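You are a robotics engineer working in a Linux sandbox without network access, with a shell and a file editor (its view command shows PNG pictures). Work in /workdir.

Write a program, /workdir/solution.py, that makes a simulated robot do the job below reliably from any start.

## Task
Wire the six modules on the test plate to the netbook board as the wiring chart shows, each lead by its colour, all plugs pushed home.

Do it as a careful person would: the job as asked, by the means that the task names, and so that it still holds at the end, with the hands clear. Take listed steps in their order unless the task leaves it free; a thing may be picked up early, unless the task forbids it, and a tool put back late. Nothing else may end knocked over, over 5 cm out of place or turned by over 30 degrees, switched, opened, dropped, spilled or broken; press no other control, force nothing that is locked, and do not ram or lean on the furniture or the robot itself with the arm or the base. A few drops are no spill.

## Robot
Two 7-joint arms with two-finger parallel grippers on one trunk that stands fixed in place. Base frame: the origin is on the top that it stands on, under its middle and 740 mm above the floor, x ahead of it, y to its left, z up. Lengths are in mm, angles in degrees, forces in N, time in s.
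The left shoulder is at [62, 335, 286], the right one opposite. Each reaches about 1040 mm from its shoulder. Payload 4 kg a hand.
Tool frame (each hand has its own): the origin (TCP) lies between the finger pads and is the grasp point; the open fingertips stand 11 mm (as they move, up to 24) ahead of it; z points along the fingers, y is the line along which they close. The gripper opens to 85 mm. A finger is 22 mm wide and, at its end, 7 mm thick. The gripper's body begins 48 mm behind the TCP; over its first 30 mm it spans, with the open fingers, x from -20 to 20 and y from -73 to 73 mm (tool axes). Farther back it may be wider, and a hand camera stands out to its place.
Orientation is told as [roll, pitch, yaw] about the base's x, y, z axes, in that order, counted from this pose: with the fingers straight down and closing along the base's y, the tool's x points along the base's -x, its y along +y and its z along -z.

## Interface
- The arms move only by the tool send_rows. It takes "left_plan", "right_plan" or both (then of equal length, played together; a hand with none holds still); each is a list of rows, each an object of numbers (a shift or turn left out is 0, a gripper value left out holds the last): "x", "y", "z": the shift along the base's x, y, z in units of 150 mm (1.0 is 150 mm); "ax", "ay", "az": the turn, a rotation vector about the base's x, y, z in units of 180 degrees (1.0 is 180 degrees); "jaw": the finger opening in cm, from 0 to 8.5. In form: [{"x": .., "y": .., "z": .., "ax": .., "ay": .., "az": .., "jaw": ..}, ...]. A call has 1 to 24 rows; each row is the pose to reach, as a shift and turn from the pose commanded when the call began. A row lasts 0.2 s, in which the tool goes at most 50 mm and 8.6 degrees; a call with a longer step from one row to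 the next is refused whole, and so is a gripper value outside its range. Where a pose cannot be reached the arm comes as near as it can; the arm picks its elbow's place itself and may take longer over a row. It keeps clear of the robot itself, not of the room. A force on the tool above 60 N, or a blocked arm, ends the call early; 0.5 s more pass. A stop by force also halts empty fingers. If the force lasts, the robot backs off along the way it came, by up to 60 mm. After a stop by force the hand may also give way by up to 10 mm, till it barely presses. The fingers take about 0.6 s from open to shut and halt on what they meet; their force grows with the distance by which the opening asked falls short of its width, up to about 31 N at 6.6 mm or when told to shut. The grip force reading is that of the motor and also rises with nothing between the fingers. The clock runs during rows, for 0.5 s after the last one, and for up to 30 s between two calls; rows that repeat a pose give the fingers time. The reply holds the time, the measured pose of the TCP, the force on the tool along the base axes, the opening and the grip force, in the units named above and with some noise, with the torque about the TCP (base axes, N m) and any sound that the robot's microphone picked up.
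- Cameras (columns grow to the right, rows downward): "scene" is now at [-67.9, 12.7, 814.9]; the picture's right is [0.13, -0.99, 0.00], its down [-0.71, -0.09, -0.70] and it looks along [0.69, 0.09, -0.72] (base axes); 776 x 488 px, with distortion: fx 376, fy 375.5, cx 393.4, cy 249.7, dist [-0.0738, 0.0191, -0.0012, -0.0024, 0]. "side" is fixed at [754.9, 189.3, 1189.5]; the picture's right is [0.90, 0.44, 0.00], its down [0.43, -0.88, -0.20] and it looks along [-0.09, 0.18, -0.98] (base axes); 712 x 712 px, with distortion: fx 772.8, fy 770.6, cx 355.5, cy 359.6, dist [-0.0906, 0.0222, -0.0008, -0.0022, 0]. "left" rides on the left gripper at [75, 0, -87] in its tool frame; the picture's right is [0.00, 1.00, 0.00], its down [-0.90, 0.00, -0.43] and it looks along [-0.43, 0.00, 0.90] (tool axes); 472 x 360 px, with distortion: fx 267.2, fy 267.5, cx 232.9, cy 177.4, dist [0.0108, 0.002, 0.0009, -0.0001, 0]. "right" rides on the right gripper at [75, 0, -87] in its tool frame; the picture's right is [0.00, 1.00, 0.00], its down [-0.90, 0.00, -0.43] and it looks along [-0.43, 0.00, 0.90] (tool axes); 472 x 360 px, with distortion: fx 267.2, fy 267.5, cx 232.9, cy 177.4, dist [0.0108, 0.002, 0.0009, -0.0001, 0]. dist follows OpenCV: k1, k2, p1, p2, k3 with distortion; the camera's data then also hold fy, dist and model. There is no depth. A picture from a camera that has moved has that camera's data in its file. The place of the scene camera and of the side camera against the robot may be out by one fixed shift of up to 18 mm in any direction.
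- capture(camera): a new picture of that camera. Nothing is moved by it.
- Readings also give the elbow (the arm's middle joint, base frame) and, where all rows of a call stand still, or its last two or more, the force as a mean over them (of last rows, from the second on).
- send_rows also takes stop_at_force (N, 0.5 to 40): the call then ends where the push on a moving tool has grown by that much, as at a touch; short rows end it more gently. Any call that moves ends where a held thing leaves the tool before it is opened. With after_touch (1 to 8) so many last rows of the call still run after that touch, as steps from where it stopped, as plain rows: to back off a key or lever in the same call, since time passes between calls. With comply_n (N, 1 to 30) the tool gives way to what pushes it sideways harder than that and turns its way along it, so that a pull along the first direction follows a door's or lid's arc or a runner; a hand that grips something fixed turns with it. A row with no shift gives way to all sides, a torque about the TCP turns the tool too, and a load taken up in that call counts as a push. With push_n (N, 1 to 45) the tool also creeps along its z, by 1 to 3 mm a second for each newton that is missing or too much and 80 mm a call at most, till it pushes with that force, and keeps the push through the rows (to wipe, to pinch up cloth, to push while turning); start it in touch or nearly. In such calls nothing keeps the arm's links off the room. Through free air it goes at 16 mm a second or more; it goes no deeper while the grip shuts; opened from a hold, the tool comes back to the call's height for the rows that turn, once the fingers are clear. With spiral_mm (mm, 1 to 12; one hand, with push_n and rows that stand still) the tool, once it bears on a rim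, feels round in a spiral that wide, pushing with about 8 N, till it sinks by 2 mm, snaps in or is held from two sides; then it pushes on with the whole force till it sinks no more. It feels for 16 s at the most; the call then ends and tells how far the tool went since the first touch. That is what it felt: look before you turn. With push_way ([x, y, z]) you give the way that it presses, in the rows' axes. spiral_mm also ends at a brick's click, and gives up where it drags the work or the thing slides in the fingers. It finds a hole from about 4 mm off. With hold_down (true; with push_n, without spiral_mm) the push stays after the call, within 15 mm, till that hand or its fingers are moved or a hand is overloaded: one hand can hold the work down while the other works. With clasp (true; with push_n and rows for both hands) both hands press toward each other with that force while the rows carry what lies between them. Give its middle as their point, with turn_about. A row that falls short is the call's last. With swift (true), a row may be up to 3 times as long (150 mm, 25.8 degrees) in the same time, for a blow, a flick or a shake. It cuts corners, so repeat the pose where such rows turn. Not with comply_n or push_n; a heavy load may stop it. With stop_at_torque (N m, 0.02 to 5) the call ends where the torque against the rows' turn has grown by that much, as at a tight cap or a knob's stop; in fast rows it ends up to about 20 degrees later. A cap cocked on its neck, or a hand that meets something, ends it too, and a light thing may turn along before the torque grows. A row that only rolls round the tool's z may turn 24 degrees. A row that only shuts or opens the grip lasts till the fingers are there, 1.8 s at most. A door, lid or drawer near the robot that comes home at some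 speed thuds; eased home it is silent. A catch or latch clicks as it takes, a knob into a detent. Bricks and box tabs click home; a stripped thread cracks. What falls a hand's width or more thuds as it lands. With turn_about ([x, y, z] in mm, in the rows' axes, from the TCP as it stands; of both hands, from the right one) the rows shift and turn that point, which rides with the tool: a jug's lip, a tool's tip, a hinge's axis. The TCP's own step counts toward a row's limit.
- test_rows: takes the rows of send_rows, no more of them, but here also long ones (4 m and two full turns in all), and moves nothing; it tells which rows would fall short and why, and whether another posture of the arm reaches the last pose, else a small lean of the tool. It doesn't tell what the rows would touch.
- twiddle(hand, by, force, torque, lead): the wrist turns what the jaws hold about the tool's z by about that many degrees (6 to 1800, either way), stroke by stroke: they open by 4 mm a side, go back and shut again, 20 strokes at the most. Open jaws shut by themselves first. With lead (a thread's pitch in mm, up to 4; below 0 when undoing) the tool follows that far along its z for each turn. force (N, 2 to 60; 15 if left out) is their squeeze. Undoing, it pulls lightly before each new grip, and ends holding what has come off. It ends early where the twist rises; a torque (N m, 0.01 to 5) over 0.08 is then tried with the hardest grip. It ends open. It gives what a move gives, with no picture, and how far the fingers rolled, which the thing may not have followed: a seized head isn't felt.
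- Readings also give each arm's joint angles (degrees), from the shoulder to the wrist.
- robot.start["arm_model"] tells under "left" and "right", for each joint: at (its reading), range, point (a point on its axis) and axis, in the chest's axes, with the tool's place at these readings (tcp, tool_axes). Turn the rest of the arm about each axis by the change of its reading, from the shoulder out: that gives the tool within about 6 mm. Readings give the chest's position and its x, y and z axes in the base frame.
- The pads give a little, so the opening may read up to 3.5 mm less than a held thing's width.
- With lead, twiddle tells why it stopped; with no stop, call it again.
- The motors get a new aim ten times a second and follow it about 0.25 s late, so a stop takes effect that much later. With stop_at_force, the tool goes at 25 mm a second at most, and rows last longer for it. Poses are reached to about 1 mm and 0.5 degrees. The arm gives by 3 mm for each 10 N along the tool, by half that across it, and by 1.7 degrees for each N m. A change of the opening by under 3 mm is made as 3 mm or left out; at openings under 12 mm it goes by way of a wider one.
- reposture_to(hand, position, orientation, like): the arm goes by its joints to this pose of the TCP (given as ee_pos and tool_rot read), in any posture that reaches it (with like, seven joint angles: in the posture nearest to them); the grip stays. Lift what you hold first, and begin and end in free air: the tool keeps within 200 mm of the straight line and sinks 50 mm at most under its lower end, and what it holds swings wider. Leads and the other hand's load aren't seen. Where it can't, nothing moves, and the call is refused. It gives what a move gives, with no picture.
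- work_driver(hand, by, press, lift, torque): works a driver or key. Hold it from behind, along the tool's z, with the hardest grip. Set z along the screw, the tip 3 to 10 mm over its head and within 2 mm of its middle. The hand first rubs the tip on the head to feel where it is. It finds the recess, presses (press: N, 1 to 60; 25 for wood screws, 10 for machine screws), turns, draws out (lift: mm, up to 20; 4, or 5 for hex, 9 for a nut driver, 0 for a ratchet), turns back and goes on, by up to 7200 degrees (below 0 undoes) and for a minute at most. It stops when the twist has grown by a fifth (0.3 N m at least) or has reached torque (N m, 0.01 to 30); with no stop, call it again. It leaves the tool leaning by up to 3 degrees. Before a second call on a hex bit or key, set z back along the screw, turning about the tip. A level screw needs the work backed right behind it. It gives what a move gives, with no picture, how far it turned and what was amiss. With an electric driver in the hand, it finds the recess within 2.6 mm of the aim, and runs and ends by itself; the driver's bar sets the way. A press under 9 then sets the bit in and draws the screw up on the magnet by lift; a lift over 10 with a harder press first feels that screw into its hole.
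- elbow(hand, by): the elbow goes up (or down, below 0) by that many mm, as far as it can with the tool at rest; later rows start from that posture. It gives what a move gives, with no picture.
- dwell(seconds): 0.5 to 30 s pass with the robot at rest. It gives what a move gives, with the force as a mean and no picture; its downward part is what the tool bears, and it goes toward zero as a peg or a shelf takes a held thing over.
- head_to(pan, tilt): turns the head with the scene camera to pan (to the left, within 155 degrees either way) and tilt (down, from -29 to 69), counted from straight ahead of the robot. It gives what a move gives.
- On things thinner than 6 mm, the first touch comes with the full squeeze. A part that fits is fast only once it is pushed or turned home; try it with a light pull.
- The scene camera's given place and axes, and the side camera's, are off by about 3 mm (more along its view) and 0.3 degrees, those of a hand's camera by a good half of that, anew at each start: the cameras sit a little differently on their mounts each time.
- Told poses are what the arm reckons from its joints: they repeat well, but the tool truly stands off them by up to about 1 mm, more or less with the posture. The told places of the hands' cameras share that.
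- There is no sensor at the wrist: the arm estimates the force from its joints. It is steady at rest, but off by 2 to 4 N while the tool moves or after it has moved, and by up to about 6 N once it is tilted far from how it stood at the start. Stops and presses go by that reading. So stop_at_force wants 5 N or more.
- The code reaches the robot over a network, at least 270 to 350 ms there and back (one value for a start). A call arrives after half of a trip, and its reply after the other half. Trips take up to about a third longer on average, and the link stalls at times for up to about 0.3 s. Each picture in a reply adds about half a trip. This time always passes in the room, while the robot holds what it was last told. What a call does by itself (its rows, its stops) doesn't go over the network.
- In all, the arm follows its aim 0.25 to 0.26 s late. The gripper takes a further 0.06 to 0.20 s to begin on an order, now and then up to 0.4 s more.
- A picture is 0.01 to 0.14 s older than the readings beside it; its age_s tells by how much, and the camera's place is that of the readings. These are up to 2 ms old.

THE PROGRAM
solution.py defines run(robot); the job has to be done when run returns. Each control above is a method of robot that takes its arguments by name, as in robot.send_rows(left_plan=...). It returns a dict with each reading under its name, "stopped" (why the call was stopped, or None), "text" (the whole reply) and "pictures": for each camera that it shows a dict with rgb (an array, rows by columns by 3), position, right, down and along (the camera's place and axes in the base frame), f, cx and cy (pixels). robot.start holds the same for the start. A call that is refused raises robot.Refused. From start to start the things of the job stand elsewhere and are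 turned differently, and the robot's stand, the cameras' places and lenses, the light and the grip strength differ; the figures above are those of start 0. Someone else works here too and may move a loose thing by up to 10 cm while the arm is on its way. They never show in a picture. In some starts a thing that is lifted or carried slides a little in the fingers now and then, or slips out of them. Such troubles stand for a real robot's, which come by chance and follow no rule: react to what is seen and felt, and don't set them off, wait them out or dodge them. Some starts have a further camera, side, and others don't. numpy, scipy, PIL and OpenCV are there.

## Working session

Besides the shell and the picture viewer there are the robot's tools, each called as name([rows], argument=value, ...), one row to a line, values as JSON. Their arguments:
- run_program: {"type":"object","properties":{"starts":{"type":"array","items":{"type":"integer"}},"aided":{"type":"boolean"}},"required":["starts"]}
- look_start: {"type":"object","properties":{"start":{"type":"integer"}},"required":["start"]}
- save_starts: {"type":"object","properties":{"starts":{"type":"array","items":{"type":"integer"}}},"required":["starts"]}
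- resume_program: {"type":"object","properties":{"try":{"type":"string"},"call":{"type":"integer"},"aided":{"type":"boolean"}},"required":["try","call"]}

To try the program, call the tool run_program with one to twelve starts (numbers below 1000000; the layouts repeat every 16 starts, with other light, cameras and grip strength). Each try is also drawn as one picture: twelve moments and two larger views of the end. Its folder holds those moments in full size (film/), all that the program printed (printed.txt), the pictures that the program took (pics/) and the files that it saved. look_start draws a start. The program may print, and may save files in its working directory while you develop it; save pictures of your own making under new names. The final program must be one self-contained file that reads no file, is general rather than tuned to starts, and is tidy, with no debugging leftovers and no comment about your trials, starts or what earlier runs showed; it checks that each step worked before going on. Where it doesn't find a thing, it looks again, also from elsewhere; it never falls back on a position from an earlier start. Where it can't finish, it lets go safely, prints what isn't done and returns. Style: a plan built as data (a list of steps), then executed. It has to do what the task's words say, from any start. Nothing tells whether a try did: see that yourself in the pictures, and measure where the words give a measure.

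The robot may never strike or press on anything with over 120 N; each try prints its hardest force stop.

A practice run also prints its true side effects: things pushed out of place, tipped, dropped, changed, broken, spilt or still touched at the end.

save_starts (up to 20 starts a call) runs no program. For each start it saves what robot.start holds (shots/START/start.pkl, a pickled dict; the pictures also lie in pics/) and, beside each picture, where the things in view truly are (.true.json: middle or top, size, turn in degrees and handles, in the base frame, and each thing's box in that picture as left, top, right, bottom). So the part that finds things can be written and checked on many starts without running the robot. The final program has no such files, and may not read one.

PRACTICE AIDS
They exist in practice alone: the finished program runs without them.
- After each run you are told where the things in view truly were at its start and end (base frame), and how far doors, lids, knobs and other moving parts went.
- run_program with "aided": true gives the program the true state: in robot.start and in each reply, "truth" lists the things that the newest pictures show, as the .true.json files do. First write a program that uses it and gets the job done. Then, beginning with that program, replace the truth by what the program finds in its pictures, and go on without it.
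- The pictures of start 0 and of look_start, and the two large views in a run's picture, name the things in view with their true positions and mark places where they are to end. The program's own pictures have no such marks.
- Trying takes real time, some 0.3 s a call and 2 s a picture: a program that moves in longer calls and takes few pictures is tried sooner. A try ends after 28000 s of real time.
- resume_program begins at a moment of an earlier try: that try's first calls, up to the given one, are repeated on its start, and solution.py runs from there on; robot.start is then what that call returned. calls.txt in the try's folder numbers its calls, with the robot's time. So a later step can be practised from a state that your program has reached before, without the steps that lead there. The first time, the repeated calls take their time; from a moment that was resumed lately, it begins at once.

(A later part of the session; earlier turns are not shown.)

```bash
cd /workdir && cat src/e_job.py
```

```text
# ---------------------------------------------------------------- the work

PUSH_TOUCH, PUSH_SLIDE, PUSH_FEEL, PUSH_MOST = 3, 6, 14, 38    # N: at a touch, sliding, trying a hole, and in one
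GIVE = 0.55                                                     # mm that the arm gives for each N
SEARCH_LINES, SEARCH_WIDTH = (0, 2, -2, 4, -4, 6, -6, 8), 4.5   # where the tip feels for the hole, off the socket's middle
HOME = Pose(np.array([-30, 0, 260]), 225, 0)


class Job:
    def __init__(self, robot):
        self.robot, self.arm, self.room = robot, Arm(robot), Room()
        self.attempt, self.plate_known, self.trail_ends = 0, False, {}

    def seated_ends(self, colour):
        return [name for name in self.room.wiring[colour] if name in self.room.seated]

    def kind(self, colour):
        return SOCKETS[self.room.wiring[colour][0]].kind

    def planner(self, colour):
        return Planner(self.arm, self.room, colour)

    # -- moving

    def move(self, target, choices, jaw=None, speed=200, allowed=lambda pose: True):
        """Goes to a pose by a clear way; each choice is a list of poses that the way may pass near."""
        arm = self.arm
        router = Router(arm, self.room, arm.jaw if jaw is None else jaw, allowed)
        for vias in choices:
            for path in router.ways(vias, target):
                return arm.steer(path, speed, jaw)
        raise Trouble("no clear way")

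    def travel(self, target, jaw=None, speed=200):
        """Takes the empty hand to a pose, over the top if it is far."""
        start, target = self.arm.pose, self.arm.unwound(target)
        first, last = (pose.shifted(UP * max(190 - pose.place[2], 0)) for pose in (start, target))
        middle = Pose((first.place + last.place) / 2, (first.heading + last.heading) / 2, -10)
        direct = norm(target.place - start.place) < 140 or min(start.place[2], target.place[2]) > 150
        self.move(target, [[]] * bool(direct) + [[first, last], [first, middle, last]], jaw, speed)

    def recentre(self):
        self.travel(HOME)
        self.arm.unwind()

    def let_go(self):
        """Sets down what the hand holds, and takes the hand up into the open."""
        arm = self.arm
        if arm.jaw == 0:
            router, pose = Router(arm, self.room, 30), arm.pose
            while arm.gap > 1.5 and (router.margins(pose.shifted(-UP * 10), arm.posture(pose))[:4] > [0, 5, 12, 12]).all():
                pose = pose.shifted(-UP * 10)
            arm.go(pose, speed=80)
            arm.go(jaw=arm.gap + 14, rest=4)
        if arm.pose.place[2] < 150:
            arm.go(arm.pose.shifted(UP * 30 - 40 * arm.pose.axes[:, 2]), speed=70)
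        self.travel(HOME)
        arm.unwind(always=True)

    def recover(self):
        """Lets go and gets the hand clear; where a way is blocked, tries again from a little higher."""
        for rise in (0, 40, 80) if self.plate_known else ():
            with suppress(Trouble, self.robot.Refused):
                self.arm.go(self.arm.pose.shifted(UP * rise), speed=60)
            with suppress(Trouble, self.robot.Refused):
                return self.let_go()

    def handiest(self, options):
        """The first of some lists of poses that is easy for the arm, or else the least hard."""
        def ease(poses):
            router = Router(self.arm, self.room, 85)
            return min(25, *(router.margins(pose, self.arm.posture(pose)).min() for pose in map(self.arm.unwound, poses)))

        return max(options, key=ease)

    def view_from(self, pose):
        """A picture from a pose; when a step is tried again, from a little elsewhere."""
        if self.attempt:
            pose, = self.handiest([pose.shifted(reach * way(100 * self.attempt) + UP * reach / 3)] for reach in (24, -24, 0))
        self.travel(pose, jaw=85)
        return self.arm.look()

    # -- finding things

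    def find_plate(self):
        arm = self.arm
        scene = View(self.robot.start["pictures"]["scene"], arm.frame, on_hand=False)
        place, heading = find_board(scene, (550, 0), (550, 900))
        arm.use_frame(Frame(place, turn("z", heading)))
        arm.go(arm.pose.shifted(UP * max(320 - arm.pose.place[2], 0)))
        arm.go(arm.unwound(Pose(np.array([-30, 20, 320]), 270, -10)))
        place, heading = find_board(arm.look(), (0, 0), 250)
        arm.use_frame(arm.frame.moved(place, turn("z", heading)))
        self.plate_known = True

    def read_chart(self):
        self.arm.go(Pose(np.array([-60, 85, 275]), 270, -58))
        self.room.chart, self.room.wiring = read_chart(self.arm.look())
        self.recentre()

    def calibrate(self):
        middle = UP * SOCKET_TOP
        views = [self.view_from(Pose.viewing(middle + [x, 0, 0], 235, heading, lean, 12))
                 for x, heading, lean in ((-50, 270, -15), (50, 270, 5), (0, 270, 30), (0, 180, -15), (-30, 90, 0), (0, 180, 15))]
        frame, self.arm.mount = register(views, self.arm.frame)
        self.arm.use_frame(frame)

    def survey_bench(self):
        for side in (1, -1):
            self.survey(side, COLOURS[0])

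    def note_leads(self, view, middle, half):
        """Notes where leads lie on the bare bench."""
        grid = level_grid(middle, half, 1, 3)
        rgb, seen = view.sample(grid), view.shows(grid) & self.room.free(grid)
        for colour in COLOURS:
            if self.room.seated & set(self.room.wiring[colour]):
                self.room.lying.pop(colour, None)
                continue
            there = ((colour_share(rgb, colour, 0.3) > 0.6) & seen).astype(np.uint8)
            _, labels, stats, _ = cv2.connectedComponentsWithStats(there)
            there &= (stats[:, cv2.CC_STAT_AREA] > 120)[labels]
            depth = cv2.distanceTransform(there, cv2.DIST_L2, 3)
            ridge = (depth > 0) & (depth >= cv2.dilate(depth, np.ones((3, 3))))
            radius = np.where(depth[ridge] > 4.5, depth[ridge] - 0.7, 1.8)
            balls = np.column_stack([grid[ridge][:, :2], np.minimum(radius, 4), radius])[::2]
            old = self.room.lying.get(colour, np.zeros((0, 4)))
            unseen = ~(view.shows(old[:, :3]) & (abs(old[:, :2] - middle[:2]) < half).all(1))
            self.room.lying[colour] = np.vstack([old[unseen], balls])

    def survey(self, side, colour):
        """Looks over the bench on one side of the plate; gives the plugs of a colour that lie there."""
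        middle = np.array([285 * side, 45, 0])
        view = self.view_from(Pose.viewing(middle, 350, 180, -20 if side > 0 else -10, 15))
        self.note_leads(view, middle, (135, 250))
        return spot_plugs([view], colour, self.kind(colour), middle, (135, 250), [5], self.room.free)

    def look_near(self, place, colour, allowed):
        outward = bearing(place) + 180
        pose, = self.handiest([Pose.viewing(place, 290, outward + swing, lean, 10)]
                              for swing in (0, 40, -40, 80, -80) for lean in (-20, 0, -40))
        view = self.view_from(pose)
        self.note_leads(view, place, 130)
        return spot_plugs([view], colour, self.kind(colour), place, 130, [place[2]], allowed)

    def search(self, colour):
        """The loose plugs of a colour, look by look: first where its lead was last seen, then all over."""
        side = 1 if self.room.lying.get(colour, np.zeros((0, 4)))[:, 0].sum() >= 0 else -1
        yield self.survey(side, colour)
        yield self.survey(-side, colour)
        for place in product((-90, 90), (-90, 90), [10]):
            yield self.look_near(np.array(place), colour, anywhere)

    def close_poses(self, plug, grip):
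        return self.handiest([Pose.viewing(plug.middle, 200, grip.pose.heading + swing, lean, -2).shifted(side * way(plug.heading + 90))
                              for side in (35, -35)] for swing in (0, 25, -25) for lean in (grip.pose.lean, -42, -25))

    def measure(self, plug, colour, grip):
        """A plug's pose from two close views."""
        kind = self.kind(colour)
        views = [self.view_from(pose) for pose in self.close_poses(plug, grip)]
        self.note_leads(views[1], plug.middle, 60)
        found = spot_plugs(views, colour, kind, plug.middle, 50, (4, 8, 13, 19, 26), anywhere)
        if not found:
            raise Trouble("the plug is not where it was seen")
        guess = min(found, key=lambda other: norm(other.middle - plug.middle))
        fits = [fit_plug(views, colour, kind, guess._replace(roll=roll)) for roll in ((0, 90) if kind == "flat" else (0,))]
        plug, misfit = min(fits, key=lambda fit: fit[1])
        print("   fit", colour, plug.middle.round(1), np.round(plug[1:], 1), round(misfit, 3))
        rest = (SHAPES[kind].wide if abs(plug.roll) > 45 else SHAPES[kind].thick) / 2
        if abs(plug.middle[2] - rest) < 3.5 and abs(plug.pitch) < 12:
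            plug = plug._replace(middle=plug.middle * [1, 1, 0] + UP * rest, pitch=0)
        return plug

    # -- picking a plug up

    def grasp(self, grip):
        self.travel(grip.pose.shifted(UP * 30), jaw=grip.jaw, speed=120)
        self.arm.go(grip.pose.shifted(UP * 4), speed=70)
        self.arm.settle(grip.pose, grip.middle)
        self.close_on(grip)

    def close_on(self, grip):
        self.arm.go(jaw=0, rest=4)
        if abs(self.arm.gap - grip.width) > 2:
            raise Trouble("the plug is not in the fingers")

    # -- putting a plug in

    def push(self, grip, idle, rim=np.inf):
        """Pushes the held plug down, yielding to side forces, till it snaps in or stalls.

        Gives how deep the tip got, and whether it is in the hole."""
        arm, touched, log = self.arm, np.inf, []
        while True:
            depth, force = SOCKET_TOP - arm.placed(grip.tip)[2], arm.force - idle
            log.append(f"{depth:.1f}/{force[2]:.0f}")
            if force[2] > PUSH_TOUCH:
                touched = min(touched, depth)
            entered = "snap" in arm.sounds or depth > min(touched + 1, rim + 2.5)
            if "snap" in arm.sounds or depth > 24 or force[2] > (PUSH_MOST if entered else PUSH_FEEL):
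                print("   push", *log[3 * (len(log) > 6):], force.round(), arm.placed(grip.tip)[:2].round(1), entered, "snap" in arm.sounds)
                return depth, entered
            aside = GIVE * force * [1, 1, 0] * (touched < np.inf)
            arm.go(arm.pose.shifted(aside - UP * 2.5), speed=30, slack=40)

    def find_hole(self, grip, hover):
        """Pushes the held plug into the socket under it; where the tip meets the rim, slides it to and fro."""
        arm, rim = self.arm, np.inf
        idle = arm.force
        for index, along in enumerate(SEARCH_LINES):
            depth, entered = self.push(grip, idle, rim)
            if entered:
                return
            rim = min(rim, depth)
            height = arm.pose.place[2] + GIVE * ((arm.force - idle)[2] - PUSH_SLIDE)
            line = hover.shifted(along * way(hover.heading) + UP * (height - hover.place[2]))
            side = SEARCH_WIDTH * way(hover.heading + 90) * (-1) ** index
            arm.go(line, speed=30, slack=40)
            arm.go(line.shifted(side), line.shifted(-side), line, speed=6, slack=40)
        raise Trouble("the plug does not find the hole")

    def insert(self, grip, colour, entry):
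        """Pushes the held plug home; if it sticks half way, takes it afresh and pushes again."""
        def upright(height):
            return arm.unwound(Pose.putting(grip.tip, mouth(entry.socket) + UP * height, entry.heading, grip.slant))

        arm = self.arm
        arm.settle(upright(11), grip.tip)
        arm.sounds = ""
        self.note("hover", colour, grip)
        self.find_hole(grip, upright(11))
        for regrip in range(3):
            arm.go(arm.actual, speed=40, slack=40)
            home = "snap" in arm.sounds
            arm.go(jaw=grip.width + 10, rest=3)
            if home or regrip == 2:
                break
            arm.settle(upright(-4), grip.tip)
            self.close_on(grip)
            self.push(grip, arm.force, -np.inf)
        if home:
            self.room.seated.add(entry.socket)
        arm.go(arm.pose.shifted(-70 * arm.pose.axes[:, 2]), speed=70)
        if not home:
            raise Trouble("the plug does not go home")

    def unplug(self, colour):
        """Pulls out the end of a lead that is in; gives the grip that it is held with."""
        arm, plan, (socket,) = self.arm, self.planner(colour), self.seated_ends(colour)
        grips = [grip_for(lying(np.zeros(3), 0, plan.kind), plan.kind, slant, play=10) for slant in SLANTS]
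        grip, entry = chosen((cost + (grip.slant - SLANTS[0]) / 10, (grip, entry))
                             for grip in grips for cost, entry in plan.entries(socket, grip, plan.hard))
        pose = plan.upright(grip, mouth(socket) + UP * (SEATED - SOCKET_TOP - BODY / 2 - SHAPES[plan.kind].tip), entry.heading)
        self.room.trail = np.zeros((0, 3))
        self.travel(pose.shifted(UP * 60), jaw=grip.jaw, speed=120)
        arm.settle(pose, grip.middle)
        self.close_on(grip)
        arm.go(pose.shifted(UP * 45), speed=20, slack=40)
        self.room.seated.remove(socket)
        return grip

    # -- the two ends of a lead

    def carry(self, toward, target):
        """Draws a lead up by the held plug, toward where it lies, and takes it, hanging, to a pose."""
        def clear_below(pose):
            away = min(norm((pose.place - end)[:2]) for end in (start, target.place))
            return pose.place[2] > min(away * 1.4, height - 45) - 30

        start, height = self.arm.pose.place, 330 if self.room.seated else 290
        lifted = Pose(np.append((start + toward)[:2], height), self.arm.pose.heading, -20)
        over = target._replace(place=np.append(target.place[:2] * 0.85, height - 20))
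        middle = Pose((lifted.place + over.place) / 2, (lifted.heading + over.heading) / 2, 0)
        self.move(target, [[lifted, over], [lifted, middle, over]], speed=150, allowed=clear_below)

    def lay_aside(self, colour, grip, toward):
        """Lays the held lead out on the bare bench."""
        arm, path = self.arm, self.planner(colour).aside(grip)
        print("   aside", path[-1])
        self.carry(toward, path[0])
        arm.go(path[0], speed=80, rest=5)
        arm.go(*path[1:], speed=80)
        arm.go(jaw=grip.width + 14, rest=3)
        arm.go(arm.pose.shifted(UP * 50), speed=80)
        self.room.lying[colour] = balls_at([pose.place * [1, 1, 0] for pose in path], 2)

    def seat_first(self, colour, grip, toward):
        """Takes the held plug to a socket of its lead, so that the other end trails on the bench, and pushes it home."""
        arm, plan = self.arm, self.planner(colour)
        lay = plan.lay(grip)[1] if grip.slant in SLANTS else None
        print("   ", lay)
        if lay is None:
            self.lay_aside(colour, grip, toward)
            return
        path = plan.lay_path(grip, lay)
        self.carry(toward, path[0])
        arm.go(path[0], speed=80, rest=5)
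        arm.go(*path[1:], speed=80)
        self.trail_ends[colour] = lying(mouth(lay.entry.socket) + way(lay.trail) * TRAIL_LENGTH, lay.trail, plan.kind).middle
        self.insert(grip, colour, lay.entry)
        self.room.trail = trailing(lay.entry.socket, self.trail_ends[colour])

    def first_end(self, colour):
        if self.seated_ends(colour):
            return
        self.recentre()
        for plugs in self.search(colour):
            plan = self.planner(colour)
            cost, choice = best((cost, (plug, grip)) for plug in plugs for cost, grip in [plan.first(plug)])
            if cost < np.inf:
                break
        else:
            raise Trouble("no plug of the lead is seen where it can be gripped")
        with self.room.trying(choice[0].middle):
            plug = self.measure(choice[0], colour, choice[1])
            grip = chosen([self.planner(colour).first(plug)])
            print("   grip skew", round(wrap(grip.pose.heading - plug.heading - 180)), "slant", grip.slant)
            self.grasp(grip)
            self.note("picked", colour, grip)
            self.arm.go(self.arm.pose.shifted(UP * 50 - way(plug.heading) * 15), speed=100)
            self.seat_first(colour, grip, -110 * way(plug.heading))
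        if not self.seated_ends(colour):
            raise Trouble("the lead had to be laid elsewhere first")

    def trailing_end(self, colour, first, socket):
        """The plug that trails from a first socket, with a grip for it; None if it is not to be had."""
        foot = mouth(first) * [1, 1, 0]
        place = self.trail_ends.get(colour, foot + 150 * way(bearing(foot)))
        for place in (place, (place + foot) / 2):
            plugs = [plug for plug in self.look_near(place, colour, self.room.free) if norm(plug.middle - foot) < CABLE + 45]
            plan = self.planner(colour)
            cost, choice = best((cost, (plug, way_in[0])) for plug in plugs
                                for cost, way_in in [plan.second(plug, first, socket)] if cost < np.inf)
            if choice:
                return choice
        return None

    def second_end(self, colour):
        self.first_end(colour)
        if len(self.seated_ends(colour)) == 2:
            return
        first, socket = sorted(self.room.wiring[colour], key=lambda name: name not in self.room.seated)
        choice = self.trailing_end(colour, first, socket)
        if choice is None:
            print("   lay anew")
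            self.seat_first(colour, self.unplug(colour), np.zeros(3))
            raise Trouble("the free end had to be laid out anew")
        self.room.trail = trailing(first, choice[0].middle)
        with self.room.trying(choice[0].middle):
            plug = self.measure(choice[0], colour, choice[1])
            grip, entry = chosen([self.planner(colour).second(plug, first, socket)])
            print("   laid r", norm((plug.middle - mouth(first))[:2]).round(), "skew", round(wrap(grip.pose.heading - plug.heading - 180)), "slant", grip.slant, entry)
            self.grasp(grip)
            self.note("picked", colour, grip)
            self.room.trail = np.zeros((0, 3))
            self.bring_over(grip, first, entry)
            self.insert(grip, colour, entry)

    def bring_over(self, grip, first, entry):
        """Takes the held plug from the bench to its socket, and keeps the cable from the first socket slack."""
        def tip_at(share):
            return foot + share * across + UP * (20 + np.sqrt(max(120 ** 2 - norm(share * across) ** 2, 35 ** 2)))

        def upright(tip):
            return arm.unwound(Pose.putting(grip.tip, tip, entry.heading, grip.slant))

        arm = self.arm
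        foot, across = mouth(first) * [1, 1, 0], mouth(entry.socket) - mouth(first)
        out = way(bearing(arm.pose.place - foot))
        arm.go(arm.pose.shifted(UP * 50 - out * 25), speed=80)
        over = upright(tip_at(1))
        vias = [Pose.putting(grip.middle, foot + 80 * out + UP * 140, arm.pose.heading, -20),
                Pose.putting(grip.middle, foot + 0.25 * across + UP * 150, over.heading, -5), upright(tip_at(0.6))]
        most = max(175, *(cable_needed(first, grip, pose) + 4 for pose in (arm.pose, over)))
        self.move(over, [vias], speed=130, allowed=lambda pose: cable_needed(first, grip, pose) < most)
        arm.go(upright(mouth(entry.socket) + UP * 18), speed=80)

    # -- checking

    def inspect(self):
        """Looks the plate over; a socket whose mouth shows has no plug in it."""
        view = self.view_from(Pose.viewing(UP * SOCKET_TOP, 260, 270, 0, 12))
        empty = {name for name in self.room.seated if find_rim(view, name, mouth(name), 1.5) is not None}
        if empty:
            print("   EMPTY", empty)
        self.room.seated -= empty
```

```bash
cd /workdir && cat src/c_arm.py
```

```text
# ---------------------------------------------------------------- the arm

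class Pose(namedtuple("Pose", "place heading lean")):
    """A pose of the tool. Its camera is on the side opposite the heading; lean tips the fingers to the heading."""

    @property
    def axes(self):
        return turn("z", self.heading) @ turn("y", -self.lean) @ TOOL_DOWN

    @classmethod
    def putting(cls, point, place, heading, lean):
        """The pose that has a point of the tool at a place."""
        return cls(place - cls(None, heading, lean).axes @ point, heading, lean)

    @classmethod
    def viewing(cls, target, distance, heading, lean, rise=0):
        """The pose whose camera sees the target so many degrees above the picture's middle."""
        return cls.putting(CAMERA_PLACE + distance * turn("y", rise) @ CAMERA_AXIS, target, heading, lean)

    def at(self, point):
        return self.place + point @ self.axes.T

    def shifted(self, shift):
        return self._replace(place=self.place + shift)


def between(poses, step, turn_step):
    """The poses along a path after its first, no farther apart than the steps."""
    for a, b in zip(poses, poses[1:]):
        swing = np.hypot(b.heading - a.heading, b.lean - a.lean)
        count = int(np.ceil(max(norm(b.place - a.place) / step, swing / turn_step, 1e-6)))
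        for share in np.arange(1, count + 1) / count:
            yield Pose(*(x + (y - x) * share for x, y in zip(a, b)))


Posture = namedtuple("Posture", "wrist elbow margin angles")    # margin: by how many mm the pose is in reach
SWING_BEST, SWING_PLAY = 21, 26     # the elbow's swing from the top toward the front, away from the wall
SWING_FLOOR = 120                   # with the tool below this height the elbow is left alone


class Chain:
    """The arm's joints, in the base frame and in radians."""

    def __init__(self, start):
        model, chest = start["arm_model"]["left"], np.array(start["chest position"])
        self.zero, self.range = np.radians(model["at"]), np.radians(model["range"])
        self.points, self.tcp = model["point"] + chest, model["tcp"] + chest
        self.axes = model["axis"] / norm(np.array(model["axis"]))[:, None]
        self.tool = Rotation.from_matrix(np.transpose(model["tool_axes"])).as_matrix()

    def forward(self, angles):
        """The tool's place and axes, and each joint's place and axis."""
        swings = Rotation.from_rotvec(self.axes * (angles - self.zero)[:, None]).as_matrix()
        total, shift, points, axes = np.eye(3), np.zeros(3), [], []
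        for point, axis, swing in zip(self.points, self.axes, swings):
            points.append(total @ point + shift)
            axes.append(total @ axis)
            total = total @ swing
            shift = points[-1] - total @ point
        return total @ self.tcp + shift, total @ self.tool, np.array(points), np.array(axes)

    def step(self, angles, place, axes, elbow=None):
        """The angles at a pose near by, reached as the robot does it: by the least motion of the joints."""
        for _ in range(3 if elbow is None else 40):
            tcp, tool, points, hinges = self.forward(angles)
            error = np.append((place - tcp) / 300, Rotation.from_matrix(axes @ tool.T).as_rotvec())
            slopes = np.hstack([np.cross(hinges, tcp - points) / 300, hinges])
            if elbow is not None:
                error = np.append(error, (elbow - points[3]) / 1500)
                slopes = np.hstack([slopes, np.cross(hinges, points[3] - points) * (np.arange(7) < 3)[:, None] / 1500])
            change = np.linalg.solve(slopes @ slopes.T + 1e-3 * np.eye(7), slopes @ error)
            angles = np.clip(angles + change / max(1, abs(change).max() / 0.3), *self.range.T)
        return angles

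    def swing(self, angles):
        """How far the elbow is swung from the top, in degrees about the line from shoulder to wrist."""
        shoulder, elbow, wrist = self.forward(angles)[2][1::2]
        out = (wrist - shoulder) / norm(wrist - shoulder)
        up = UP - out * out[2]
        return np.degrees(np.arctan2(np.cross(up, elbow - shoulder) @ out, up @ (elbow - shoulder)))

    def elbow(self, angles, swing):
        """Where the elbow is with another swing."""
        shoulder, elbow, wrist = self.forward(angles)[2][1::2]
        about = (wrist - shoulder) / norm(wrist - shoulder) * (swing - self.swing(angles))
        return shoulder + Rotation.from_rotvec(about, degrees=True).apply(elbow - shoulder)


class Arm:
    """The left arm, commanded and read in the plate's frame."""

    def __init__(self, robot):
        self.robot, self.mount, self.jaw = robot, np.zeros(6), 85
        self.chain = Chain(robot.start)
        shoulder, elbow, wrist = self.chain.points[1::2]
        self.links = norm(elbow - shoulder), norm(wrist - elbow), norm(self.chain.tcp - wrist)
        self.reply, self.sounds = robot.start, ""
        self.aim = self.told()
        self.use_frame(Frame())

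    def told(self):
        angles = Rotation.from_euler("xyz", self.reply["left_tool_rot"], degrees=True)
        return np.array(self.reply["left_ee_pos"], float), angles.as_matrix() @ TOOL_DOWN

    def use_frame(self, frame):
        self.frame = frame
        self.shoulder = frame.inside(self.chain.points[1], np.eye(3))[0]
        self.pose = self.as_pose(*self.aim)

    def as_pose(self, place, axes):
        place, axes = self.frame.inside(place, axes)
        heading = bearing(axes[:, 1]) - 90
        lean = np.degrees(np.arctan2(axes[:, 2] @ way(heading), -axes[2, 2]))
        return self.unwound(Pose(place, heading, lean))

    def unwound(self, pose):
        """The pose with its heading counted as the last joint has to turn."""
        return pose._replace(heading=pose.heading + 360 * round(self.usual(pose)[-1] / 360))

    def usual(self, pose):
        """The wrist and the elbow in the usual posture, with the wrist's bend and the last joint's angle."""
        upper, fore, hand = self.links
        axes = pose.axes
        wrist = pose.place - hand * axes[:, 2]
        span = norm(wrist - self.shoulder)
        out = (wrist - self.shoulder) / span
        along = min((upper ** 2 - fore ** 2 + span ** 2) / (2 * span), upper)
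        front = np.array([out[1], -out[0], 0]) / norm(out[:2])
        aside = np.sin(np.radians(SWING_BEST)) * front + np.cos(np.radians(SWING_BEST)) * np.cross(front, out)
        elbow = self.shoulder + along * out + np.sqrt(upper ** 2 - along ** 2) * aside
        forearm = (wrist - elbow) @ axes
        bend = np.degrees(np.arctan2(norm(forearm[:2]), forearm[2]))
        roll = 180 - pose.heading + bearing(pose.place - self.shoulder)
        return wrist, elbow, bend, roll + wrap(-bearing(forearm) - roll) * min(bend / 30, 1)

    def posture(self, pose):
        wrist, elbow, bend, roll = self.usual(pose)
        span = norm(wrist - self.shoulder)
        margin = min(sum(self.links[:2]) - 12 - span, span - 262, 4 * (113 - bend), 4 * (163 - abs(roll)))
        return Posture(wrist, elbow, margin, None)

    def foresee(self, last, angles, path):
        """The postures along a path from a pose; None stands where the elbow is to be brought back first."""
        for pose in path:
            ahead = self.chain.step(angles, *self.in_base(pose))
            play = SWING_PLAY if pose.place[2] > SWING_FLOOR else SWING_PLAY / 2
            if last.place[2] > SWING_FLOOR and abs(self.chain.swing(ahead) - SWING_BEST) > play:
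                angles = self.chain.step(angles, *self.in_base(last), elbow=self.chain.elbow(angles, SWING_BEST))
                ahead = self.chain.step(angles, *self.in_base(pose))
                yield last, None
            angles, last = ahead, pose
            elbow, wrist = self.frame.inside(self.chain.forward(angles)[2][3::2], np.eye(3))[0]
            spare = np.degrees(abs(angles[:, None] - self.chain.range).min())
            yield pose, Posture(wrist, elbow, min(self.posture(pose).margin + 20, 4 * (spare - 2)), angles)

    def reposture(self, angles):
        place, axes = self.aim
        turned = Rotation.from_matrix(axes @ TOOL_DOWN).as_euler("xyz", degrees=True)
        self.reply = self.robot.reposture_to(hand="left", position=place.tolist(), orientation=turned.tolist(),
                                             like=np.degrees(angles).tolist())
        if self.reply["stopped"]:
            self.halt(self.reply["stopped"])

    def tidy(self):
        """Swings the elbow back to its best place, in steps that hardly move the tool."""
        swing = self.chain.swing(self.angles)
        for goal in np.linspace(swing, SWING_BEST, 1 + round(abs(swing - SWING_BEST) / 12))[1:]:
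            self.reposture(self.chain.step(self.angles, *self.aim, elbow=self.chain.elbow(self.angles, goal)))

    def unwind(self, always=False):
        """Takes the usual posture, if the wrist has flipped out of it."""
        usual = np.radians([0, 35, 20, 70, -10, 80, 150 - self.pose.heading])
        usual = self.chain.step(usual, *self.aim, elbow=self.chain.elbow(self.angles, SWING_BEST))
        if always or np.degrees(abs(usual - self.angles)).max() > 45:
            self.reposture(usual)

    def steer(self, poses, speed=200, jaw=None):
        """Moves through the poses, and stops on the way where the elbow would stray."""
        leg, path = [], between([self.pose, *poses], speed / 5.01, min(speed / 23, 7.9))
        for pose, posture in list(self.foresee(self.pose, self.angles, path)):
            if posture:
                leg.append(pose)
                continue
            if leg:
                self.go(*leg, speed=speed, jaw=jaw)
            self.tidy()
            leg = []
        self.go(*leg, speed=speed, jaw=jaw)

    @property
    def actual(self):
        return self.as_pose(*self.told())

    @property
    def angles(self):
        return np.radians(self.reply["left_joint angles"])

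    @property
    def force(self):
        return np.array(self.reply["left_wrist_force"]) @ self.frame.axes

    @property
    def gap(self):
        return self.reply["left_finger_gap"]

    def in_base(self, pose):
        moved = self.frame.moved(pose.place, pose.axes)
        return moved.origin, moved.axes

    def rows(self, poses):
        rows = []
        for place, axes in map(self.in_base, poses):
            swing = Rotation.from_matrix(axes @ self.aim[1].T).as_rotvec(degrees=True)
            values = [*(place - self.aim[0]) / 150, *swing / 180, self.jaw / 10]
            rows.append(dict(zip(("x", "y", "z", "ax", "ay", "az", "jaw"), map(float, values))))
        return rows

    def go(self, *poses, speed=200, jaw=None, rest=1, slack=10):
        """Moves through the poses at so many mm a second, and waits so many rows at the last."""
        self.jaw = self.jaw if jaw is None else jaw
        path = list(between([self.pose, *(poses or [self.pose])], speed / 5, min(speed / 22, 8)))
        path += path[-1:] * rest
        for part in np.array_split(np.arange(len(path)), -(-len(path) // 24)):
            self.reply = self.robot.send_rows(left_plan=self.rows([path[index] for index in part]))
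            self.sounds += "".join(line for line in self.reply["text"].splitlines() if line.startswith("heard"))
            self.pose = path[part[-1]]
            self.aim = self.in_base(self.pose)
            place, axes = self.told()
            askew = np.degrees(Rotation.from_matrix(axes @ self.aim[1].T).magnitude())
            fell_short = "out of reach" in self.reply["text"]
            if self.reply["stopped"] or fell_short or norm(place - self.aim[0]) > slack or askew > 5:
                self.halt(self.reply["stopped"] or "the arm fell short")

    def halt(self, why):
        self.aim, self.pose = self.told(), self.actual
        raise Trouble(why)

    def settle(self, pose, point):
        """Goes to a pose close by and trims it till a point of the tool is in its place."""
        self.go(pose, speed=60, rest=2)
        for _ in range(3):
            error = pose.at(point) - self.placed(point)
            if norm(error) < 0.35:
                break
            self.go(self.pose.shifted(error), speed=60, rest=2)

    def placed(self, point):
        """Where a point of the tool is, by the readings."""
        place, axes = self.frame.inside(*self.told())
        return place + axes @ point

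    def look(self):
        return View(self.robot.capture(camera="left")["pictures"]["left"], self.frame, self.mount)


def finger_end(jaw):
    """How far the fingertips stand ahead of the TCP; they swing back as they open."""
    return np.sqrt(57 ** 2 - (jaw / 2 - 6) ** 2) - 33


@lru_cache
def hand_boxes(jaw):
    """The hand as rounded boxes in the tool's frame, mirrored in y: x, y and z ranges and a radius."""
    side, end = jaw / 2, finger_end(jaw)
    return np.array([
        (-11, 11, side, side + 7, end - 38, end, 0),                    # pad
        (-7, 7, side + 7, side + 14, end - 38, end - 4, 0),             # finger
        (-10, 10, side + 4, side + 26, -40, end - 42, 4),               # finger joint
        (-14, 14, 0, 56 + side / 4, -88, -50, 6),                       # knuckles
        (-12, 12, 0, 14, -150, -118, 26),                               # gripper body
        (0, 0, 0, 0, -320, -190, 48),                                   # wrist
        (30, 62, 0, 35, -172, -138, 12),                                # wrist housing
        (35, 68, 0, 4, -122, -108, 3),                                  # camera stalk
        (75, 87, 0, 1, -106, -94, 13),                                  # camera
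    ], float)


@lru_cache
def hand_corners(jaw):
    return np.array([(*corner, box[6]) for box in hand_boxes(jaw) for side in (1, -1)
                     for corner in product(box[0:2], [side * box[3]], box[4:6])])


def clearance(pose, jaw, balls):
    """The least distance between the hand and some balls (rows of x, y, z and radius)."""
    local = (balls[:, :3] - pose.place) @ pose.axes
    near = (abs(local[:, :2]) < 150).all(1) & (local[:, 2] < 80)
    if not near.any():
        return 50.0
    local, boxes = local[near], hand_boxes(jaw)[:, None]
    local[:, 1] = abs(local[:, 1])
    beyond = np.maximum(boxes[..., 0:6:2] - local, local - boxes[..., 1:6:2])
    distance = norm(np.maximum(beyond, 0)) + np.minimum(beyond.max(-1), 0) - boxes[..., 6] - balls[near, 3]
    return min(distance.min(), 50.0)


# ---------------------------------------------------------------- the room

def balls_at(points, radius):
    points = np.reshape(points, (-1, 3))
    return np.column_stack([points, np.full(len(points), radius)])


def seated_plug(name):
    return np.array([(*mouth(name) + UP * height, radius) for height, radius in ((8, 8), (17, 8), (26, 4), (33, 3))])


def sag(a, b):
    """The rough course of a cable between two seated plugs: it bends over above each and sags between them."""
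    share = np.linspace(0, 1, 15)[:, None]
    return (mouth(a) * (1 - share) + mouth(b) * share) * [1, 1, 0] + UP * (72 + 16 * np.cos(2 * np.pi * share))


def trailing(socket, place):
    """The rough course of a cable from a seated plug to one that lies on the bench."""
    share = np.linspace(0.03, 0.6, 14)[:, None]
    height = np.interp(share, (0, 0.05, 0.13, 0.23, 0.4, 0.6), (65, 82, 85, 68, 36, 14))
    return (mouth(socket) * (1 - share) + place * share) * [1, 1, 0] + UP * height


class Room:
    """What the hand has to keep clear of."""

    def __init__(self):
        self.chart, self.wiring, self.seated = None, {}, set()
        self.lying, self.trail, self.failures = {}, np.zeros((0, 3)), []
        fixed = [balls_at(level_grid(mouth(name), 7, 7, SOCKET_TOP - 4), 4) for name in SOCKETS]
        fixed += [balls_at(level_grid((1.36 * x, y), 18, 9, 24), 5) for x, y, _ in MODULES.values()]
        plate = level_grid((0, 0), np.subtract(PLATE_HALF, 3), 4, 5)
        fixed += [balls_at(edge, 3.5) for edge in (plate[0], plate[-1], plate[:, 0], plate[:, -1])]
        fixed.append(balls_at(level_grid((BENCH[0] - 150, 0), (144, 140), 12, 32), 8))
        self.fixed = np.vstack(fixed)

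    @contextmanager
    def trying(self, place):
        """Remembers a plug's place if what is tried with it fails."""
        try:
            yield
        except Trouble:
            self.failures.append(place)
            raise

    def ill_luck(self, place):
        """What it costs to try a plug at a place where that has failed before."""
        return (0, 4, np.inf)[min(sum(norm((place - other)[:2]) < 25 for other in self.failures), 2)]

    def chart_gap(self, points):
        """How far points are from the chart and its stand."""
        if self.chart is None:
            return np.full(len(points), np.inf)
        x, y, z = ((points - [*self.chart[:2], 0]) @ turn("z", self.chart[2])).T
        lean = np.radians(CHART_LEAN)
        beyond = np.array([abs(x) - CHART_SIZE[0] / 2, z * np.cos(lean) - y * np.sin(lean),
                           z - CHART_SIZE[1] * np.sin(lean), y - CHART_SIZE[1] * np.cos(lean) - 30]).T
        return norm(np.maximum(beyond, 0)) + np.minimum(beyond.max(1), 0)

    def hard(self):
        return np.vstack([self.fixed, *map(seated_plug, self.seated)])

    def cables(self):
        cables = [balls_at(sag(*pair), 4) for pair in self.wiring.values() if self.seated >= set(pair)]
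        return np.vstack([balls_at(self.trail, 4), *cables])

    def loose(self, but=None):
        return np.vstack([np.zeros((0, 4))] + [balls for colour, balls in self.lying.items() if colour != but])

    def free(self, points):
        """Which points are over the bare bench."""
        x, y = points[..., 0], points[..., 1]
        on_bench = (x > BENCH[0]) & (x < BENCH[1] - 6) & (y > BENCH[2]) & (y < BENCH[3])
        off_plate = (abs(x) > PLATE_HALF[0]) | (abs(y) > PLATE_HALF[1])
        return on_bench & off_plate & (self.chart_gap(points.reshape(-1, 3)).reshape(x.shape) > 3)

    def gap_at(self, points, colour):
        """How much bare bench is round some points, up to 30 mm."""
        x, y = points[:, 0], points[:, 1]
        gaps = [x - BENCH[0], BENCH[1] - x, y - BENCH[2], self.chart_gap(points),
                np.maximum(abs(x) - PLATE_HALF[0], abs(y) - PLATE_HALF[1])]
        others = self.loose(but=colour)
        gaps += list(norm(others[:, None, :2] - points[:, :2]) - others[:, 3:] - 12)
        return min(np.min(gaps), 30)

    def room_for(self, pose, jaw, posture, shoulder):
        """The arm's margin to the chart and the walls."""
        wrist, elbow, corners = posture.wrist, posture.elbow, hand_corners(jaw)
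        limbs = np.vstack([np.linspace(pose.at(-190 * UP), wrist, 4), np.linspace(wrist, elbow, 6)])
        balls = np.vstack([np.column_stack([pose.at(corners[:, :3]), corners[:, 3]]), balls_at(limbs, 50),
                           balls_at(np.linspace(elbow, shoulder, 8)[:-2], 75)])
        gaps = np.min([self.chart_gap(balls[:, :3]), BENCH[1] + 12 - balls[:, 0], BENCH[3] + 12 - balls[:, 1]], 0)
        return (gaps - balls[:, 3]).min()


class Router:
    """Finds ways for the hand that keep in reach, clear of the room, and among the allowed poses."""

    def __init__(self, arm, room, jaw, allowed=lambda pose: True):
        self.arm, self.room, self.jaw, self.allowed = arm, room, jaw, allowed
        self.hard, self.cables = room.hard(), room.cables()
        self.chance = np.random.default_rng(int(arm.reply["clock"]))

    def margins(self, pose, posture):
        """How far a pose is from the end of the reach, the chart and walls, the bench, hard things and cables."""
        corners = hand_corners(self.jaw)
        return np.array([posture.margin, self.room.room_for(pose, self.jaw, posture, self.arm.shoulder),
                         (pose.at(corners[:, :3])[:, 2] - corners[:, 3]).min(),
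                         clearance(pose, self.jaw, self.hard), clearance(pose, self.jaw, self.cables)])

    def ways(self, vias, target):
        """Paths that pass near some poses; they come no nearer to anything than is usual, or than their ends are."""
        def fine(pose, posture, spare=0):
            return self.allowed(pose) and (self.margins(pose, posture) >= least + spare).all()

        def stand_ins(via):
            for spread in np.linspace(0, 1, 16):
                noises = self.chance.normal(size=(15, 5)) * spread * [110, 110, 50, 50, 30]
                poses = (Pose(via.place + noise[:3], via.heading + noise[3], via.lean + noise[4]) for noise in noises)
                yield from islice((pose for pose in poses if fine(pose, arm.posture(pose), 6)), 1)

        def onward(last, angles, stage):
            if stage == len(stages):
                yield []
                return
            for pose in list(stages[stage]):
                path = list(between([last, pose], 25, 7))
                if not all(self.allowed(step) and arm.posture(step).margin >= least[0] - 20 for step in path):
                    continue
                for step, posture in arm.foresee(last, angles, path):
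                    if posture and not fine(step, posture):
                        break
                else:
                    yield from ([pose, *rest] for rest in onward(pose, posture.angles, stage + 1))
                    stages[stage] = [other for other in stages[stage] if other is not pose or pose is target]

        arm = self.arm
        ends = np.min([self.margins(pose, arm.posture(pose)) for pose in (arm.pose, target)], 0)
        least = np.minimum(ends - [1, 2, 0.5, 1, 15], [0, 12, 20, 8, 8])
        stages = [list(stand_ins(via)) for via in vias] + [[target] * int(arm.posture(target).margin > 0)]
        return onward(arm.pose, arm.angles, 0)
```

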